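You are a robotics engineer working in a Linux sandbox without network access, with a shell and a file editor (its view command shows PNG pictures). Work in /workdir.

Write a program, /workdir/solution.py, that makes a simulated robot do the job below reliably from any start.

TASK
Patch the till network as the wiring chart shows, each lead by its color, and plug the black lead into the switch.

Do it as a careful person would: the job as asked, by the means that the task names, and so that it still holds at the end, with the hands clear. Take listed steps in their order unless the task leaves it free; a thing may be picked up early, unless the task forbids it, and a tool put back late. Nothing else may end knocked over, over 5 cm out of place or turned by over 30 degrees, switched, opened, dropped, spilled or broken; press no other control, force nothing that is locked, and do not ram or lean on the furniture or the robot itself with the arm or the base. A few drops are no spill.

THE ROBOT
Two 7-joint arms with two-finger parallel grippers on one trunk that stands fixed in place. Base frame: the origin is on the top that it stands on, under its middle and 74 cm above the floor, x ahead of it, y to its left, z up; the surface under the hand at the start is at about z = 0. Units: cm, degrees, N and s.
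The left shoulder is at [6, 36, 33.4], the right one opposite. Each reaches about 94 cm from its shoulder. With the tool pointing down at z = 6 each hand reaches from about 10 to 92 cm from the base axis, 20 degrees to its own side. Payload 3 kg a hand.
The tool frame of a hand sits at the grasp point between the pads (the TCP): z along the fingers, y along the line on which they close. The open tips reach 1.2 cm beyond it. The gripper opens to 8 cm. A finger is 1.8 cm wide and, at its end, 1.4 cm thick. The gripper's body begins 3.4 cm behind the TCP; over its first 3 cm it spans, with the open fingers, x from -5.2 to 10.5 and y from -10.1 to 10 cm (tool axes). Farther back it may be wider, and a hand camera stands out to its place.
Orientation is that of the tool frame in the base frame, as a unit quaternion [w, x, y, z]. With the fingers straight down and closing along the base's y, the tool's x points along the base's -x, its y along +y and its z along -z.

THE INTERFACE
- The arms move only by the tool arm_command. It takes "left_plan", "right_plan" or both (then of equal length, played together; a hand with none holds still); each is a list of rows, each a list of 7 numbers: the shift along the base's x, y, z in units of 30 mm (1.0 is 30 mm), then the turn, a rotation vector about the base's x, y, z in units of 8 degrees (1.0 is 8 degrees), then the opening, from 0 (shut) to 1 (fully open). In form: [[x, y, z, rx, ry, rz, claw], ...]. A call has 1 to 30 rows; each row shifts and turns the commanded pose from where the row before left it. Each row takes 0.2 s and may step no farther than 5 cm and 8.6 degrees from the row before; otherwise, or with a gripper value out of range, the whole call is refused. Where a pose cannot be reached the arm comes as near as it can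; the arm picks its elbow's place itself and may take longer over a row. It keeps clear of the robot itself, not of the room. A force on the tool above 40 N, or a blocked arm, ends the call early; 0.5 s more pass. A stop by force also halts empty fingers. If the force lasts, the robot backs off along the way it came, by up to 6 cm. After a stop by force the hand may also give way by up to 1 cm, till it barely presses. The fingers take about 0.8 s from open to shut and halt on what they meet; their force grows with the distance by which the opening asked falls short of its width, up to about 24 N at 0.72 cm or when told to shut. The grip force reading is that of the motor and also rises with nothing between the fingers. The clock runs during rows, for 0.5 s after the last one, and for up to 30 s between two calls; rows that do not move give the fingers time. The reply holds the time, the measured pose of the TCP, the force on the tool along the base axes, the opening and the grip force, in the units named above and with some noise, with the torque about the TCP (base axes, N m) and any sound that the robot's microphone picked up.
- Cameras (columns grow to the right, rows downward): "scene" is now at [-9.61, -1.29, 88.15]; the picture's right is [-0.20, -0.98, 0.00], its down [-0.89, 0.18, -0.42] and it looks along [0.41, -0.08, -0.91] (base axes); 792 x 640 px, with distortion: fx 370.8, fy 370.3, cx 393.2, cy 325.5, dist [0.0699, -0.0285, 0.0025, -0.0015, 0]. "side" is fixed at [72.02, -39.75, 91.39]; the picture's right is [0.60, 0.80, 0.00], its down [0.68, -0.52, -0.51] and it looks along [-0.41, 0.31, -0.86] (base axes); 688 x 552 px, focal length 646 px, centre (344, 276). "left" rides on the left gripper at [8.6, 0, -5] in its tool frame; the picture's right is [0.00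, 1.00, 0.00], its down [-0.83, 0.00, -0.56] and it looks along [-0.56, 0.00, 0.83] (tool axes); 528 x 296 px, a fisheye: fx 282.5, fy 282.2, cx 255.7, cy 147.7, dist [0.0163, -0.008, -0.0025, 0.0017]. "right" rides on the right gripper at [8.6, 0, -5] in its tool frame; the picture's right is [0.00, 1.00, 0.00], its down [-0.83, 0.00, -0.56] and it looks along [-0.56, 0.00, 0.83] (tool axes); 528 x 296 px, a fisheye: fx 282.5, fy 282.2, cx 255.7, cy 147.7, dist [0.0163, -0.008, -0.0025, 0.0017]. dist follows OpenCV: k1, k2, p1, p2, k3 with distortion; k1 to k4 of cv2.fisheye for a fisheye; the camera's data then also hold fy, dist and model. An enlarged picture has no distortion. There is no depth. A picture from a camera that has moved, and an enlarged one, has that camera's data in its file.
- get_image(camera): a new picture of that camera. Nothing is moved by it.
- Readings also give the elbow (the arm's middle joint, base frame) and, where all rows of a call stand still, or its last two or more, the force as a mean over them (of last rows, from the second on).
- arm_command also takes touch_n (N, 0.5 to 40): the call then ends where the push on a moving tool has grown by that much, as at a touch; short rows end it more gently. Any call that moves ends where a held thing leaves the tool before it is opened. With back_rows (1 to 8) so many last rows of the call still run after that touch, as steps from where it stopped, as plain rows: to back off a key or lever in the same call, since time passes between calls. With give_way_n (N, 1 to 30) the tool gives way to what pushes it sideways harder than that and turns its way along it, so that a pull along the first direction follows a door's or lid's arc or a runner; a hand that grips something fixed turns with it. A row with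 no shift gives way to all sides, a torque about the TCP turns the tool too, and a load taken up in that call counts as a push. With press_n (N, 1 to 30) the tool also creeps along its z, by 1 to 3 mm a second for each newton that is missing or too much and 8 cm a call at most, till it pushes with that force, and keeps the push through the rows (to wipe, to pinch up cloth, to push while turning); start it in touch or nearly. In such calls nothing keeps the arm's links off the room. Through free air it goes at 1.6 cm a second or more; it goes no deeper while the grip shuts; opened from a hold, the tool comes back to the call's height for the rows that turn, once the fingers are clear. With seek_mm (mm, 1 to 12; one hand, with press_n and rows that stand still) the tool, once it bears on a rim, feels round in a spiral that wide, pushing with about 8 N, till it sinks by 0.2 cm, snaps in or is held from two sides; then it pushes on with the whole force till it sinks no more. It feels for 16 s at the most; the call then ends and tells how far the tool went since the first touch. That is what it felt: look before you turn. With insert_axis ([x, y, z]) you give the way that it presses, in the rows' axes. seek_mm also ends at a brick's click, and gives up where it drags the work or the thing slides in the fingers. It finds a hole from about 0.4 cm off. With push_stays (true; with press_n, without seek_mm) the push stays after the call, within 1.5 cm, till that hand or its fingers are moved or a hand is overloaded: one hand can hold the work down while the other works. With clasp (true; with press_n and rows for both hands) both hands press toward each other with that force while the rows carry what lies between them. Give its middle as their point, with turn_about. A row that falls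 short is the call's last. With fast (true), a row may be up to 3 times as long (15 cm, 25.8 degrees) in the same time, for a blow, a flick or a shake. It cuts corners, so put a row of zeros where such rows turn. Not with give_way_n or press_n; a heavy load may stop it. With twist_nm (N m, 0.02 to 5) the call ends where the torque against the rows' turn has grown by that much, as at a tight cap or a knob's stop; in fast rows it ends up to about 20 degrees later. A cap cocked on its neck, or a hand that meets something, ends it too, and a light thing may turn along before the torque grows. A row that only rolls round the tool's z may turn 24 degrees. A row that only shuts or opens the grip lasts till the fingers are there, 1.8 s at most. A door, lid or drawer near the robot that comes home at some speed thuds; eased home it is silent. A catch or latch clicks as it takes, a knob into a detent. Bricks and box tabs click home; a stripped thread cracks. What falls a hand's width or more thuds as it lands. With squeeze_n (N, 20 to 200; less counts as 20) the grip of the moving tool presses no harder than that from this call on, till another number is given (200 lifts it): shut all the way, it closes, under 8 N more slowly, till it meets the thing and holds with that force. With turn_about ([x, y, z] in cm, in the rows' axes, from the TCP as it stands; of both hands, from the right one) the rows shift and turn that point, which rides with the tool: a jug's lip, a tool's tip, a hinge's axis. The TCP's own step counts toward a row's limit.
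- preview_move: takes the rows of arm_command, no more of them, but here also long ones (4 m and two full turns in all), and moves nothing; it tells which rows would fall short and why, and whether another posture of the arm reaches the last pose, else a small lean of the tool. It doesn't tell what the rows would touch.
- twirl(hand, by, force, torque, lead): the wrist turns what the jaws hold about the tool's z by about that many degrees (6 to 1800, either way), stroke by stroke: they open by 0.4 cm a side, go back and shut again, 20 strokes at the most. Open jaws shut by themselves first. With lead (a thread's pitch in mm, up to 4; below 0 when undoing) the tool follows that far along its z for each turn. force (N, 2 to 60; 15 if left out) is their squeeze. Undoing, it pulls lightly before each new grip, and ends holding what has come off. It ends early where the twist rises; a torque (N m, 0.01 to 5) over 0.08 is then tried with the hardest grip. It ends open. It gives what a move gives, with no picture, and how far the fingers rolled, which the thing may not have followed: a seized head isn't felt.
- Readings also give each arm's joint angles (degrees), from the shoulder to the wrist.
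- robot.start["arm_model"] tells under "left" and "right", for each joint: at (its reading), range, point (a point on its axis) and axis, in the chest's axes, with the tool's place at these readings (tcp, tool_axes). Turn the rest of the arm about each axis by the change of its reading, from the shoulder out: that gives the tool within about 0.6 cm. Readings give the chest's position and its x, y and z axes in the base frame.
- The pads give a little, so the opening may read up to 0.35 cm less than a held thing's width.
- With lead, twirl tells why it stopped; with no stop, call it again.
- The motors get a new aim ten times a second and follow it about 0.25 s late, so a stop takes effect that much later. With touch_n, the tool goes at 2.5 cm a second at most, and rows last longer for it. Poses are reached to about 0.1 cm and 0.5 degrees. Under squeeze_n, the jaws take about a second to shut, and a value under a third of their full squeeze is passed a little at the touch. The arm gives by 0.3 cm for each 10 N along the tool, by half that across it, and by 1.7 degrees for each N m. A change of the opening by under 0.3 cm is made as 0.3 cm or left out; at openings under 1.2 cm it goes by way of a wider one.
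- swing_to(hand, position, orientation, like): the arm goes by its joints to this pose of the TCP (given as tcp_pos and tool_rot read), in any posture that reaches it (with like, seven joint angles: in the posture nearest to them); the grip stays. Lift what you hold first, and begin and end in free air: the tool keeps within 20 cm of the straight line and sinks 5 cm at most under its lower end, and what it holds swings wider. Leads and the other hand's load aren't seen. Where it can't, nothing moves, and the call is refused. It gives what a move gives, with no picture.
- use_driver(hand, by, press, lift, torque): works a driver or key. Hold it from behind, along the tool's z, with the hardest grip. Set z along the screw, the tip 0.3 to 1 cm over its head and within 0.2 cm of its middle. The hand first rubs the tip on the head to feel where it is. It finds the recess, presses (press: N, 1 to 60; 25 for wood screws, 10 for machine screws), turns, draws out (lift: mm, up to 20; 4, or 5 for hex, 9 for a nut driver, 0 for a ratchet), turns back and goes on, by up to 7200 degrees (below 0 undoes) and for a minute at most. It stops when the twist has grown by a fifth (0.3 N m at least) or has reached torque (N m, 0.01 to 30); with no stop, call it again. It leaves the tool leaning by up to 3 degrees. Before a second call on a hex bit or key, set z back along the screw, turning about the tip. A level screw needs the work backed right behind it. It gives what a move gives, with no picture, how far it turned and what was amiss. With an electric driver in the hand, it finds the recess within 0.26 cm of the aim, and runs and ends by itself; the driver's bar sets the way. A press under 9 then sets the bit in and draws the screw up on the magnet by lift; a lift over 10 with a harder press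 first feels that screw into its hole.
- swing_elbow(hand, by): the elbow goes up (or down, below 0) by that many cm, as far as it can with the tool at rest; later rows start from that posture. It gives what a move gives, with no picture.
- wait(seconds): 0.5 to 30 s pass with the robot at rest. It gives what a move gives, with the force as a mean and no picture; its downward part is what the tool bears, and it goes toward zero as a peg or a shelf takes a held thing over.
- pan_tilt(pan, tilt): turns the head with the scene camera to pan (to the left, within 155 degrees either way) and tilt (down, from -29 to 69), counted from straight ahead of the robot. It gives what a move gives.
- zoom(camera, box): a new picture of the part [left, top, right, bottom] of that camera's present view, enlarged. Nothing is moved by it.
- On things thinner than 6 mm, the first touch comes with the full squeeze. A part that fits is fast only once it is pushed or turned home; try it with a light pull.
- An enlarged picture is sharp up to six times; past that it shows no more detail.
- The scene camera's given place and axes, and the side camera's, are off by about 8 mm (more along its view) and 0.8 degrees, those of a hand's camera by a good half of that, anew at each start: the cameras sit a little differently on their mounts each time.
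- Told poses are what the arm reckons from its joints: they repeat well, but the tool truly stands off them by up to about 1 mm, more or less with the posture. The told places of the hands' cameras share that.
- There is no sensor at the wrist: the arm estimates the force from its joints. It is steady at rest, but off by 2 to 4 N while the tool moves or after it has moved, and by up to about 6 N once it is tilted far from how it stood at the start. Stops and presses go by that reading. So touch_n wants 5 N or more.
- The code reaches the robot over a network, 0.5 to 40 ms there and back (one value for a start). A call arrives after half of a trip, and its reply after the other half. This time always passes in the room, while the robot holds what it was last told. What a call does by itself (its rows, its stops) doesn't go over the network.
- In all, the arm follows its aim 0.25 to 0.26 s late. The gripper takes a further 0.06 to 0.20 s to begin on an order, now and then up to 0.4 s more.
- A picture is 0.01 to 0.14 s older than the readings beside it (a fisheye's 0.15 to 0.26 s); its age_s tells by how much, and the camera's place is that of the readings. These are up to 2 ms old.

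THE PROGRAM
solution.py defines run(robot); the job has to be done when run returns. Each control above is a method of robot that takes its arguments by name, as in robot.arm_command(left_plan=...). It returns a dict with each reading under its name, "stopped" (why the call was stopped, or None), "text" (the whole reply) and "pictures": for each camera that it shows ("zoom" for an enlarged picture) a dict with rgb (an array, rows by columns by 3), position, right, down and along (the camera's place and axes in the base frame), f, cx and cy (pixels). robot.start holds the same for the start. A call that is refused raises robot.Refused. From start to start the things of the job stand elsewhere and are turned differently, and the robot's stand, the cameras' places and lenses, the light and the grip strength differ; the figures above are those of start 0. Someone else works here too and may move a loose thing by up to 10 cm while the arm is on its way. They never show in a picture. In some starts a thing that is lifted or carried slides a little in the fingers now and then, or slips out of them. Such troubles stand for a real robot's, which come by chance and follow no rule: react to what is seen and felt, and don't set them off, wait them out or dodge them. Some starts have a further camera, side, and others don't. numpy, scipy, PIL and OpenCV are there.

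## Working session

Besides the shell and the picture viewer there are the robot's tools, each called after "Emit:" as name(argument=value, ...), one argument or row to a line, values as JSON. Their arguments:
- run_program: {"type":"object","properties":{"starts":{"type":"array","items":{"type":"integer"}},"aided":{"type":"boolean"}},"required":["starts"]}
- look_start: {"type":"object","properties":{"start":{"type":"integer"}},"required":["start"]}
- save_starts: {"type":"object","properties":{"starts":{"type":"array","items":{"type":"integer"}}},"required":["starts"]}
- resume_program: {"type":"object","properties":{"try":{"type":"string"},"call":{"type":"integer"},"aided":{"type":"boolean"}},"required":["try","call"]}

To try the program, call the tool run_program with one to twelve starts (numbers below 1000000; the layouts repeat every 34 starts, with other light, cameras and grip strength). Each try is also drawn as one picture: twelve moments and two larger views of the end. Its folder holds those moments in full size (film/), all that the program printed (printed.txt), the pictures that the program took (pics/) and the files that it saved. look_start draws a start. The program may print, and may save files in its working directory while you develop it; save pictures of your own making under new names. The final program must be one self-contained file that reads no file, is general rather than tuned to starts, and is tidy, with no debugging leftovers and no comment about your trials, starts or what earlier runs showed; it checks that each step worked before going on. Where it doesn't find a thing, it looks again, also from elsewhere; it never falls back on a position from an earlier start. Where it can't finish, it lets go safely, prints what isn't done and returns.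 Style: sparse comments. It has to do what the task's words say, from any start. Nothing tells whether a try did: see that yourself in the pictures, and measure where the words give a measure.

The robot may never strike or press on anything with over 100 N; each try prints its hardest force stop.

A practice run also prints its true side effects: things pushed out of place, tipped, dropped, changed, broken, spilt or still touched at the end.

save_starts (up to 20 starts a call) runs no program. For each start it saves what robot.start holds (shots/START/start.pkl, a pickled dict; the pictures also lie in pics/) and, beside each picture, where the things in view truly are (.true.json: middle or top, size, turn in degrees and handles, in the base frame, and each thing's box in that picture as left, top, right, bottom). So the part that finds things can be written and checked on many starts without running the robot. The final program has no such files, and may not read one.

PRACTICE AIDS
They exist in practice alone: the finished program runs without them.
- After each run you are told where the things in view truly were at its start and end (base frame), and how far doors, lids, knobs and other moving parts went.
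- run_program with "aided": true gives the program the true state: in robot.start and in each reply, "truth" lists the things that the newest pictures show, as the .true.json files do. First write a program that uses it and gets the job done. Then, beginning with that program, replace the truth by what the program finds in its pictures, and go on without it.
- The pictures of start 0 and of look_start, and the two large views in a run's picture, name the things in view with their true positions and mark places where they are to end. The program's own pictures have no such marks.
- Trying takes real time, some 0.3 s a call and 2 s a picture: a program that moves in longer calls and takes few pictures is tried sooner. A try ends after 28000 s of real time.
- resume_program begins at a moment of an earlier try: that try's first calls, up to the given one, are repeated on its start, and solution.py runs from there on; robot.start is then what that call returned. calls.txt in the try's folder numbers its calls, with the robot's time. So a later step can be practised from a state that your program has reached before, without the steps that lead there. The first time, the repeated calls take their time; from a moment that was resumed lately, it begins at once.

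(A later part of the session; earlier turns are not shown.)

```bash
        if self.push(arm) or place[0] + arm.at[0] - start > self.ports[port][0] - 0.25:
            self.home.add(port)
        arm.move(opening=2.6)

    # ------------------------------------------------------------ the whole job

    def prepare(self):
        for arm in self.arms:
            arm.move(np.r_[arm.aim[:2], max(arm.aim[2], PARK_Z), arm.aim[3:]])
        self.park()
        self.locate_board()
        self.read_wiring()
        self.calibrate()

    def step(self, tries):
        """Does one thing towards the job; False when nothing is left that can be done."""
        view = self.overview()
        DBG('plugged', self.plugged, 'home', self.home)
        todo = [c for c in COLOURS if not self.home >= set(self.wiring[c]) and tries[c] < 14]
        todo = [c for c in todo if c != 'black'] or todo
        if not todo:
            return False
        for colour in todo:
            for port in set(self.wiring[colour]) & self.plugged - self.home:
                tries[colour] += 1
                self.press_home(colour, port)
                return True
        grasp = self.next_grasp(view, todo)
        if grasp is None:
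            tries.update({colour: 5 for colour in todo})
            return True
        DBG('DO', grasp.plug.colour, grasp.port, grasp.kind, grasp.arm.name, grasp.hand, grasp.direct)
        tries[grasp.plug.colour] += 1
        key = grasp.plug.colour, grasp.port, grasp.kind, grasp.arm.name
        self.setbacks[key] += 2.5
        self.handle(grasp)
        self.setbacks[key] -= 1.5
        return True

    def work(self):
        tries, going = Counter(), True
        for _ in range(70):
            try:
                going = self.step(tries)
            except (Trouble, self.robot.Refused) as trouble:
                print(f'{trouble}; looking again')
                for arm in self.arms:
                    self.let_go(arm)
            if not going:
                break


def run(robot):
    job = Job(robot)
    try:
        job.prepare()
        job.work()
    except (Trouble, robot.Refused) as trouble:
        print(f'Stopped: {trouble}')
    if job.wiring is None:
        print('Not done: no lead is plugged in')
        return
    undone = [f'{colour} in {PORT_NAMES[port]}' for colour, ports in job.wiring.items()
              for port in ports if port not in job.home]
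    print('Not done: ' + ', '.join(undone) if undone else 'All leads are plugged in as the chart shows.')
E
python3 - <<'E'
s=open('/workdir/src/p4_setup.py').read()
s=s.replace('''class Job:
''','''@dataclass
class Grasp:
    cost: float
    kind: str
    arm: Arm
    hand: np.ndarray
    opening: float
    direct: bool
    plug: Plug
    port: int


class Job:
''')
s=s.replace('''        self.wiring = None

''','''        self.wiring = None
        self.bench = None
        self.plugged, self.home = set(), set()
        self.setbacks = Counter()

''',1)
a=s.index("    def calibrate(self"); b=s.index("    def find_switch_from_above")
s=s[:a]+'''    def calibrate(self):
        """Finds the ports and how each hand's camera sits, from several views of the ports."""
        def stations(y, swing):
            return [pose(-4, y, 13, 0, 8), pose(-5, y + swing / 8, 11, -swing, 8), pose(-5, y - swing / 8, 11, swing, 8)]

        def plan(arm):
            middles = (-6.6, -30.7)
            y, swing = min(((y, swing) for y in middles for swing in (40, 30, 20)),
                           key=lambda o: max(0.93, arm.strain(np.array(stations(*o))).max()) - o[1] / 2000 + arm.side * o[0] / 1e4)
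            other = pose(-4, sum(middles) - y, 13)
            return stations(y, swing) + [other if arm.strain(other) < 0.98 else pose(-3.2, y, 8, 0, 5)]

        views = []
        for arm, path in sorted(((arm, plan(arm)) for arm in self.arms), key=lambda item: item[1][0][1]):
            if views:
                arm.travel(path[0])
            else:
                self.find_switch_from_above(arm)
            for station in path:
                arm.move(station, opening=8.0, rest=2)
                views.append((arm, arm.picture(NEAR)))
            self.adjust(views)
            arm.park()
        self.align_scene()

    def align_scene(self):
        """Corrects the scene camera's told place by where it shows the ports."""
        view = self.scene_zoom(block([-3, 3], [3, -46], [3.4]))
        found = [(port, find_port(view, port, 1.1, False)) for port in self.ports[:POWER]]
        seen = [(port, view.project(spot)) for port, spot in found if spot is not None]
        if len(seen) >= 5:
            ports, pixels = map(np.array, zip(*seen))

            def fix(x):
                return frame(pose(0, -20, 3.4)) @ frame(x) @ frame(pose(0, 20, -3.4))

            def cost(x):
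                error = (view.placed(fix(x) @ view.T).project(ports) - pixels).ravel() / view.scale(ports[0]) / 0.05
                return np.r_[error / (1 + error ** 2) ** 0.25, x / [0.5, 0.5, 1, 1, 1, 1]]

            x = least_squares(cost, np.zeros(6)).x
            DBG('scene fix', len(seen), x, np.abs(cost(x)[:-6]).max())
            self.scene_fix = fix(x) @ self.scene_fix

'''+s[b:]
s=s.replace("            arm.move(*arm.route(pose(x, y, z)), opening=8.0, rest=2)","            arm.travel(pose(x, y, z))\n            arm.move(pose(x, y, z), opening=8.0, rest=2)")
s=s.replace("np.r_[2, 2, 0.05, 3, 0.15, 0.3, 0.05,","np.r_[2, 2, 0.05, 3, 0.04, 0.3, 0.03,")
s=s.replace("grid([-5, 14], [-15, -52], [BOX_TOP]).reshape(-1, 3)","block([-5, 14], [-15, -52], [BOX_TOP])").replace("grid([22], [left, right], [8, 27]).reshape(-1, 3)","block([22], [left, right], [8, 27])")
open('/workdir/src/p4_setup.py','w').write(s)
s=open('/workdir/src/p1_base.py').read()
s=s.replace("from dataclasses import dataclass","from collections import Counter\nfrom dataclasses import dataclass")
s=s.replace('''    def project(self, points):''','''    def above_fingers(self):
        """The part of a hand's picture that the fingers do not reach into."""
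        return View(self.rgb[:int(self.centre[1] + 0.3 * self.f)], self.f, self.centre, self.T)

    def project(self, points):''')
open('/workdir/src/p1_base.py','w').write(s)
E
cat > ../mk.sh <<'E'
#!/bin/bash
cd /workdir/src; cat p1_base.py p2_leads.py p3_arm.py p4_setup.py p5_plan.py p6_act.py "$@" dbg.py > /workdir/solution.py
E
chmod +x ../mk.sh; ../mk.sh; cd ..; cat > tmp/t_survey.py <<'E'
import sys,time; sys.path.insert(0,'tmp'); sys.path.insert(0,'.')
from replay import *
import solution as S
from solution import *
from util import *
import glob
ims=[]
for run,b in (('009_start7',pose(23.54,6.43,0,45)),('009_start8',pose(39.52,57.06,0,.46)),('009_start11',pose(40.4,26.37)),('009_start27',pose(32,36.75))):
    r=Fake('runs/'+run); job=Job(r); job.board=b; job.wiring={'yellow':[0,6],'green':[1,4],'red':[2,7],'black':[8]}
    z=[x for n,k,x in r.log if n=='zoom' and k['camera']=='scene'][2]
    v=View.of(z['pictures']['zoom']); v=v.placed(inv(frame(b))@v.T)
    t=time.time(); ends=job.survey(v,COLOURS); t1=time.time(); g=job.choose(ends); print(run,t1-t,time.time()-t1)
    B=job.bench; im=v.sample(grid(np.arange(-42,4,.15),np.arange(-72,26,.15),[.6])[:,:,0])[0].copy()
    for c,col in zip(COLOURS,((255,255,0),(0,255,0),(255,0,0),(0,0,255))): im[B.masks[c]>0]=col
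    for p,port in ends:
        q=((p.cable-B.corner)/B.cell)[:,::-1]; cv2.polylines(im,[q.astype(np.int32)],False,(255,255,255),1)
        a=((np.array([p.pose[:2],p.pose[:2]+2*heading(p.pose[3])])-B.corner)/B.cell)[:,::-1].astype(int); cv2.arrowedLine(im,tuple(a[0]),tuple(a[1]),(0,0,0),2)
    ims.append(im[::-1,::-1])
    for p,port in ends:
        g=job.grasps(p,port,B)
        if g and not g[0].direct: t=time.time(); job.destinations(g[0]); print('   for',p.colour,port,time.time()-t)
save('tmp/a.png',*ims,cols=2,w=960)
E
python3 tmp/t_survey.py
```

```text
    option 7.7 yellow 0 [-14.25  -6.9   82.95] plug right [-14.36  -8.3    1.58  82.95   0.     5.  ] 3.0 True
    option 10.4 yellow 6 [-19.73 -55.5  -93.24] plug right [-19.65 -54.11   1.33 -93.24   0.     0.  ] 3.0 True
    option 16.1 green 1 [-18.9    3.29  88.18] plug right [-18.8    1.78   1.87  88.18   7.     9.  ] 3.0 True
    option 25.3 green 4 [-16.84 -45.73 -80.  ] cable left [-19.56 -27.78   1.26 -92.75   0.     0.  ] 2.0 False
    option 5.0 red 2 [-8.19  7.16 95.56] plug right [-8.1   5.56  1.75 95.56 14.   -5.  ] 3.0 True
    option 6.4 red 7 [ -2.72 -41.31 -82.14] plug right [ -3.2  -39.96   1.97 -82.14   0.    16.  ] 2.2 True
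009_start7 0.6566958427429199 1.0413463115692139
 destinations [(array([-26.84, -51.73, -95.  ]), np.float64(2.0), np.True_, np.float64(1.0)), (array([-12.84, -51.73, -95.  ]), np.float64(2.0), np.True_, np.float64(1.0))]
   for green 4 0.7442467212677002
    option 25.1 yellow 6 [-21.62 -50.98 -90.87] plug right [-21.6  -49.58   1.33  89.13   0.     0.  ] 3.0 False
    option 6.5 red 2 [-6.65 12.06 95.  ] plug left [-6.53 10.66  1.33 95.    0.    0.  ] 3.0 False
    option 10.0 red 7 [ -2.04 -37.03 -83.57] drag right [ -2.28 -35.79   2.62   0.     5.     0.  ] 0.0 False
    option 7.5 black 8 [ -4.06 -53.12  18.57] plug left [ -5.39 -53.57   1.33  18.57   0.     0.  ] 3.0 True
009_start8 0.6181526184082031 0.7834208011627197
 destinations [(array([-17.62, -50.98, -15.87]), np.float64(4.1), np.True_, np.float64(1.0)), (array([-17.62, -52.98, -15.87]), np.float64(4.2), np.True_, np.float64(1.0))]
   for yellow 6 0.7124764919281006
 destinations [(array([-10.65,  12.06,  95.  ]), np.float64(18.8), np.False_, np.float64(0.0)), (array([-10.65,  14.06,  95.  ]), np.float64(18.9), np.False_, np.float64(0.0))]
   for red 2 0.5930211544036865
 destinations [(array([-10.04, -43.03, -23.57]), np.float64(4.9), np.True_, np.float64(1.0)), (array([-10.04, -45.03, -23.57]), np.float64(5.1), np.True_, np.float64(1.0))]
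   for red 7 0.6524693965911865
    option 13.6 yellow 0 [-13.97   6.42  90.  ] plug right [-13.92   5.02   1.58  90.     0.     5.  ] 3.0 True
    option 13.9 yellow 6 [-14.36 -43.1  -90.4 ] plug left [-14.35 -41.7    1.33 -90.4    0.     0.  ] 3.0 True
    option 18.1 green 1 [-17.15  -7.31  82.86] plug right [-17.33  -8.7    1.33  82.86   0.     0.  ] 3.0 True
    option 36.0 green 4 [-22.77 -56.81 -94.58] cable left [ -19.91  -29.94    1.26 -106.59    0.      0.  ] 2.0 False
    option 9.0 red 2 [-1.94  2.09 89.76] drag right [-2.05  0.84  2.62  0.    5.    0.  ] 0.0 False
    option 11.3 red 7 [ -0.94 -47.67 -89.72] drag left [ -1.41 -46.43   2.62   0.     5.     0.  ] 0.0 False
    option 7.9 black 8 [ -7.36 -53.08  19.41] plug left [ -8.68 -53.55   1.33  19.41   0.     0.  ] 3.0 True
009_start11 0.7089204788208008 1.086376428604126
 destinations [(array([-14.77, -48.81, -79.58]), np.float64(3.2), np.True_, np.float64(1.0)), (array([-14.77, -50.81, -94.58]), np.float64(3.3), np.True_, np.float64(0.96))]
   for green 4 0.6495018005371094
 destinations [(array([-7.94, 10.09, 89.76]), np.float64(3.3), np.True_, np.float64(0.85)), (array([-9.94, 10.09, 89.76]), np.float64(3.9), np.True_, np.float64(0.81))]
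   for red 2 0.634033203125
 destinations [(array([ -12.94,  -49.67, -104.72]), np.float64(1.9), np.True_, np.float64(1.0)), (array([ -14.94,  -49.67, -104.72]), np.float64(2.1), np.True_, np.float64(1.0))]
   for red 7 0.6862001419067383
    option 10.0 yellow 6 [ -2.28 -33.93 -85.44] drag left [ -2.49 -32.68   2.62   0.     5.     0.  ] 0.0 False
    option 27.9 green 4 [-10.39 -33.58 -89.48] cable right [-10.64 -23.39   1.26 269.02   0.     0.  ] 2.0 False
    option 10.6 red 7 [ -4.93 -41.11 -88.81] plug left [ -5.13 -39.72   2.04 -88.81   0.     9.  ] 3.0 True
    option 14.7 black 8 [ -3.63 -46.27  18.33] plug left [ -5.02 -46.73   1.43  18.33   7.     0.  ] 3.0 True
009_start27 0.5710926055908203 0.8073668479919434
 destinations [(array([ -14.28,  -43.93, -100.44]), np.float64(2.8), np.True_, np.float64(0.96)), (array([ -14.28,  -41.93, -100.44]), np.float64(3.0), np.True_, np.float64(0.93))]
   for yellow 6 0.7163443565368652
 destinations [(array([-14.39, -33.58, -89.48]), np.float64(18.8), np.False_, np.float64(0.0)), (array([-14.39, -35.58, -89.48]), np.float64(18.9), np.False_, np.float64(0.0))]
   for green 4 0.5630950927734375
```

View /workdir/tmp/a.png

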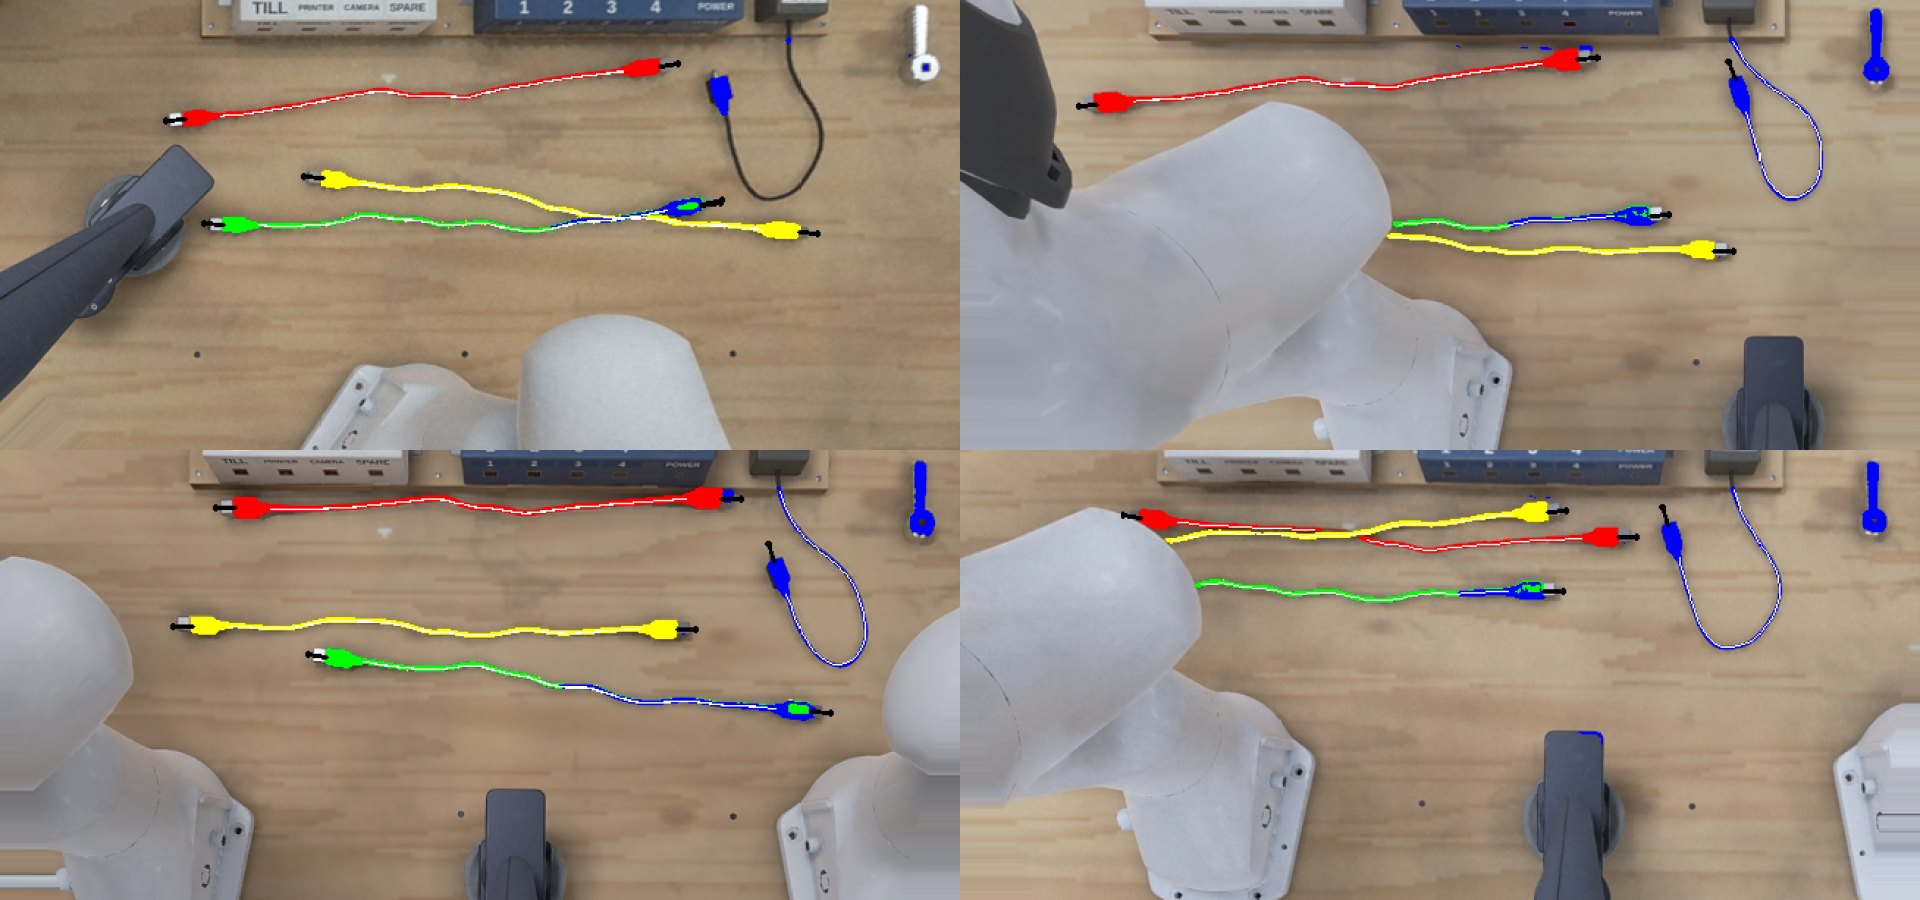

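```bash
cd /workdir; ls; ls runs; wc -l src/*; cat mk.sh; cat src/p1_base.py
```

```text
build.sh
mk.sh
pics
runs
shots
solution.py
src
start0
tmp
003_start0
004_start0
005_start0
006_start0
007_start0
008_start11
008_start27
008_start7
008_start8
009_start11
009_start27
009_start7
009_start8
010_start1
   35 src/dbg.py
  263 src/p1_base.py
  184 src/p2_leads.py
  154 src/p3_arm.py
  163 src/p4_setup.py
  151 src/p5_plan.py
  303 src/p6_act.py
    9 src/x1.py
   32 src/x2.py
 1294 total
#!/bin/bash
cd /workdir/src; cat p1_base.py p2_leads.py p3_arm.py p4_setup.py p5_plan.py p6_act.py "$@" dbg.py > /workdir/solution.py
"""Patches the till network as its wiring chart shows, then plugs the black lead into the switch.

Poses are [x, y, z, yaw, pitch, roll] in cm and degrees. Unless named otherwise they are in the
board's frame: origin on the bench under the TILL port, x into the boxes, y to the left, z up.
A plug's frame sits where its nose leaves its body, x along the nose. A hand's frame sits at the
TCP, x away from its camera, z up its fingers.
"""
from collections import Counter
from dataclasses import dataclass

import cv2
import numpy as np
from numpy.linalg import inv, norm
from scipy import ndimage as ndi
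from scipy.optimize import least_squares
from scipy.spatial import cKDTree
from scipy.spatial.transform import Rotation

PATCH_COLOURS = ('yellow', 'green', 'red')
COLOURS = PATCH_COLOURS + ('black',)
PORT_NAMES = ('TILL', 'PRINTER', 'CAMERA', 'SPARE', 'PORT 1', 'PORT 2', 'PORT 3', 'PORT 4', 'POWER')
PORTS = np.array([[0.0, -y, 3.4] for y in (0, 4.4, 8.8, 13.2, 24.4, 28.6, 32.8, 37.0, 42.8)])
OUTLETS, SWITCH, POWER = range(0, 4), range(4, 9), 8
BOX_TOP, BOX_DEPTH, SWITCH_WIDTH, SWITCH_MIDDLE = 6.0, 8.9, 23.9, -33.65
CHART_FOOT, CHART_SLOPE = 12.6, 55.0

# Solid things as x range, y range and height: the board, the outlets, the switch, the supply, the chart.
SOLIDS = [(-0.1, 11, -58, 5.8, 1.2), (0, 8.9, -16.2, 2.8, 6), (0, 8.9, -45.6, -21.7, 6),
          (1.3, 9.6, -55.1, -50.2, 5), (12, 35, -70, 25, 27)]
SUPPLY_EXIT, BLACK_LENGTH, PATCH_LENGTH = np.array([0.9, -52.5]), 30.0, 49.5
GRIP_X, CARRY_Z = -1.4, 6.5

# Hand camera zooms: middle row and width, in pixels of the plain picture.
WIDE, NEAR, DOWN, CLOSE, HELD = (148, 400), (148, 290), (90, 300), (150, 200), (240, 150)
PARK_REACH, PARK_AZIMUTH, PARK_Z, TRAVEL_Z = 40.0, 42.0, 38.0, 33.0
FLIP = np.diag([-1.0, 1.0, -1.0])


class Trouble(Exception):
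    """A step did not work."""


# ---------------------------------------------------------------- geometry

def wrap(angle):
    return (angle + 180.0) % 360.0 - 180.0


def heading(angle):
    angle = np.radians(angle)
    return np.stack([np.cos(angle), np.sin(angle)], -1)


def bearing(v):
    return np.degrees(np.arctan2(v[..., 1], v[..., 0]))


def pose(x=0.0, y=0.0, z=0.0, yaw=0.0, pitch=0.0, roll=0.0):
    return np.stack(np.broadcast_arrays(x, y, z, yaw, pitch, roll), -1).astype(float)


def frame(v):
    """The 4x4 matrix of a pose, or of each in an array of poses."""
    T = np.zeros(v.shape[:-1] + (4, 4))
    angles = (v[..., 3:] * [1, -1, 1]).reshape(-1, 3)
    T[..., :3, :3] = Rotation.from_euler('ZYX', angles, degrees=True).as_matrix().reshape(T[..., :3, :3].shape)
    T[..., :3, 3], T[..., 3, 3] = v[..., :3], 1.0
    return T


def coords(T, near_yaw=0.0):
    yaw, dip, roll = Rotation.from_matrix(T[:3, :3]).as_euler('ZYX', degrees=True)
    return np.r_[T[:3, 3], near_yaw + wrap(yaw - near_yaw), -dip, roll]


def apply(T, points):
    shift = T[..., None, :3, 3] if T.ndim > 2 else T[:3, 3]
    return np.asarray(points) @ np.swapaxes(T[..., :3, :3], -1, -2) + shift


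def backed(v, distance):
    """The hand's pose drawn back along its fingers."""
    return np.concatenate([v[..., :3] + distance * frame(v)[..., :3, 2], v[..., 3:]], -1)


def grid(xs, ys, zs):
    return np.stack(np.meshgrid(xs, ys, zs, indexing='ij'), -1).astype(float)


def combinations(*options):
    return [axis.ravel() for axis in np.meshgrid(*options, indexing='ij')]


def block(xs, ys, zs):
    return grid(xs, ys, zs).reshape(-1, 3)


def sub_peak(values):
    i = int(np.clip(np.argmax(values), 1, len(values) - 2))
    bend = values[i - 1] - 2 * values[i] + values[i + 1]
    return i + (np.clip(0.5 * (values[i - 1] - values[i + 1]) / bend, -1, 1) if bend < 0 else 0)


# ---------------------------------------------------------------- pictures

@dataclass
class View:
    rgb: np.ndarray
    f: float
    centre: np.ndarray
    T: np.ndarray

    @classmethod
    def of(cls, picture):
        T = np.eye(4)
        u, _, v = np.linalg.svd(np.array([picture['right'], picture['down'], picture['along']], float).T)
        T[:3, :3], T[:3, 3] = u @ v, picture['position']
        return cls(picture['rgb'], picture['f'], np.array([picture['cx'], picture['cy']]), T)

    def placed(self, T):
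        return View(self.rgb, self.f, self.centre, T)

    def above_fingers(self):
        """The part of a hand's picture that the fingers do not reach into."""
        return View(self.rgb[:int(self.centre[1] + 0.3 * self.f)], self.f, self.centre, self.T)

    def project(self, points):
        local = (points - self.T[:3, 3]) @ self.T[:3, :3]
        return self.f * local[..., :2] / np.maximum(local[..., 2:], 1e-3) + self.centre

    def scale(self, point):
        """Pixels per cm at that point."""
        return self.f / ((point - self.T[:3, 3]) @ self.T[:3, 2])

    def shows(self, pixels, margin=2):
        return np.all((pixels > margin) & (pixels < np.array(self.rgb.shape[1::-1]) - 1 - margin), -1)

    def sample(self, points):
        """The picture at a 2-D grid of points, and where it has them in view."""
        pixels = np.clip(self.project(points), -9, 9999).astype(np.float32)
        image = cv2.remap(self.rgb, pixels[..., 0], pixels[..., 1], cv2.INTER_LINEAR,
                          borderMode=cv2.BORDER_REPLICATE)
        return image, self.shows(pixels)


def tint(rgb, colour):
    """Positive where the picture has that colour."""
    smooth = cv2.GaussianBlur(rgb.astype(np.float32), (0, 0), 0.8)
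    log = np.log(smooth + 8)
    warm, gold = log[..., 0] - log[..., 1], log[..., 1] - log[..., 2]
    if colour == 'red':
        return np.minimum(warm - 0.42, warm - gold - 0.25)
    if colour == 'green':
        return np.minimum(-warm - 0.15, gold + 0.02)
    if colour == 'yellow':
        return np.minimum(gold - 1.5 * warm - 0.33, 2 * (warm + 0.1))
    if colour == 'blue':
        return np.minimum(-warm - gold - 0.3, -gold - 0.1)
    wood = (warm + gold > 0.15) & (warm + gold < 0.7)
    level = np.median(log[..., 0][wood]) if wood.any() else np.log(160)
    return np.minimum(level - 0.5 - log[..., 0], 0.25 - np.abs(warm + gold))


def blobs(mask):
    """The mask's connected parts as arrays of (row, column), largest first."""
    labels, _ = ndi.label(mask, np.ones((3, 3)))
    parts = [np.argwhere(labels[box] == n + 1) + [box[0].start, box[1].start]
             for n, box in enumerate(ndi.find_objects(labels))]
    return sorted(parts, key=len, reverse=True)


def find_board(view, around, reach, cell):
    """The board's pose in the view's frame, from the outline of the blue switch's top."""
    steps = np.arange(-reach, reach, cell)
    points = grid(around[0] + steps, around[1] + steps, [BOX_TOP])[:, :, 0]
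    image, seen = view.sample(points)
    gap = np.ones((int(1.2 / cell) | 1,) * 2, np.uint8)
    mask = cv2.morphologyEx(((tint(image, 'blue') > 0) & seen).astype(np.uint8), cv2.MORPH_CLOSE, gap)
    found = []
    for part in blobs(cv2.morphologyEx(mask, cv2.MORPH_OPEN, gap))[:6]:
        xy = points[part[:, 0], part[:, 1], :2]
        middle, size, angle = cv2.minAreaRect(xy.astype(np.float32))
        if not (21 < max(size) < 29 and 7.5 < min(size) < 15 and len(xy) * cell ** 2 > 0.7 * np.prod(size)):
            continue
        yaw = angle + (90 if size[0] > size[1] else 0)
        if heading(yaw) @ (middle - view.T[:2, 3]) < 0:
            yaw += 180
        ahead, left = heading(yaw), heading(yaw + 90)
        # The front and end faces are blue too, so only the back strip of the top is measured.
        back = np.percentile(xy @ ahead, 99) + 0.1
        ends = np.percentile((xy @ left)[xy @ ahead > back - 1.5], [1, 99])
        camera = view.T[:2, 3] @ left
        side = (ends.mean() if ends[0] < camera < ends[1] else
                ends[0] + SWITCH_WIDTH / 2 - 0.2 if camera > ends[1] else ends[1] - SWITCH_WIDTH / 2 + 0.2)
        origin = (back - BOX_DEPTH) * ahead + (side - SWITCH_MIDDLE) * left
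        found.append((norm(middle - view.T[:2, 3]), pose(*origin, 0, wrap(yaw))))
    return min(found, key=lambda item: item[0])[1] if found else None


def find_port(view, place, search, is_round):
    """Where the port's dark opening shows on the face, within `search` cm of `place`."""
    cell, run = 0.02, (9 if is_round else 35)
    half_w, half_h = (16, 16) if is_round else (32, 23)
    slack = 5 if search > 1 else 3
    edge_room = slack + 4
    spare = int(search / cell) + edge_room
    ys, zs = (-cell * np.arange(-n - spare, n + spare + 1) for n in (half_w, half_h))
    image, _ = view.sample(place + grid([0], ys, zs)[0].transpose(1, 0, 2))
    grey = np.log(image.mean(2) + 10)
    across = ndi.uniform_filter1d(ndi.gaussian_filter(grey, 1.5, order=(0, 1)), run, 0)
    down = ndi.uniform_filter1d(ndi.gaussian_filter(grey, 1.5, order=(1, 0)), run, 1)
    sides = [np.roll(ndi.maximum_filter1d(sign * edge, 2 * slack + 1, axis), -sign * half, axis)
             for edge, axis, half in ((across, 1, half_w), (down, 0, half_h)) for sign in (-1, 1)]
    top, left = half_h + edge_room, half_w + edge_room
    score = ndi.gaussian_filter(np.min(sides, 0), 1.5)[top:-top, left:-left]
    if score.max() < 0.02:
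        return None
    i, j = np.add(np.unravel_index(score.argmax(), score.shape), (top, left))

    def middle(line, at, half):
        starts = {sign: at + sign * half - edge_room for sign in (-1, 1)}
        return np.mean([n + sub_peak(sign * line[n:n + 2 * edge_room + 1]) for sign, n in starts.items()])

    found = place + [0, ys[0] - cell * middle(across[i], j, half_w), zs[0] - cell * middle(down[:, j], i, half_h)]
    return found if view.shows(view.project(found), 0.7 * view.scale(found)) else None


def read_chart(view):
    """Follows each coloured line of the chart's drawing to the two squares that it joins."""
    cell = 0.08
    up, across = np.arange(36, 8, -cell), np.arange(25, -65, -cell)
    run, rise = heading(CHART_SLOPE)
    points = np.stack(np.broadcast_arrays(CHART_FOOT + run * up[:, None], across, rise * up[:, None]), -1)
    image, seen = view.sample(points)
    panels = [p for p in blobs((tint(image, 'blue') > 0) & seen)[:4] if 12 < np.ptp(p[:, 1]) * cell < 20]
    if not panels:
        return None
    panel = panels[0]
    top, bottom, width = panel[:, 0].min(), panel[:, 0].max(), np.ptp(panel[:, 1])
    first, last = max(int(panel[:, 1].min() - 1.15 * width), 0), panel[:, 1].max()
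    drawing = image[top:int(bottom + 0.4 * width), first:last]
    tips = {}
    for colour in PATCH_COLOURS:
        line = [p for p in blobs(tint(drawing, colour) > 0) if len(p) > 60]
        if not line:
            return None
        line = np.concatenate(line)
        outlet_side = line[:, 1] < panel[:, 1].min() - first
        if outlet_side.all() or not outlet_side.any():
            return None
        tips[colour] = [p[p[:, 0] <= p[:, 0].min() + 3].mean(0) for p in (line[outlet_side], line[~outlet_side])]
    rows, columns = np.concatenate(list(tips.values())).T
    every = np.arange(drawing.shape[1])
    level = np.polyval(np.polyfit(columns, rows, 1), every) - 0.022 * width
    profile = ndi.map_coordinates(drawing[..., 2].astype(float), [level, every], order=1)
    dark = profile < 0.7 * np.median(image[panel[:, 0], panel[:, 1], 2])
    squares = np.array(sorted(p[:, 1].mean() for p in blobs(dark[None]) if len(p) > 0.05 * width))
    if len(squares) != len(PORTS):
        return None
    wiring = {colour: [int(np.abs(squares - tip[1]).argmin()) for tip in ends] for colour, ends in tips.items()}
    used = sum(wiring.values(), [])
    fits = np.abs(squares[used] - columns).max() < 0.04 * width and len(set(used) - {POWER}) == len(used)
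    return wiring if fits and all(a in OUTLETS and b in SWITCH for a, b in wiring.values()) else None
```

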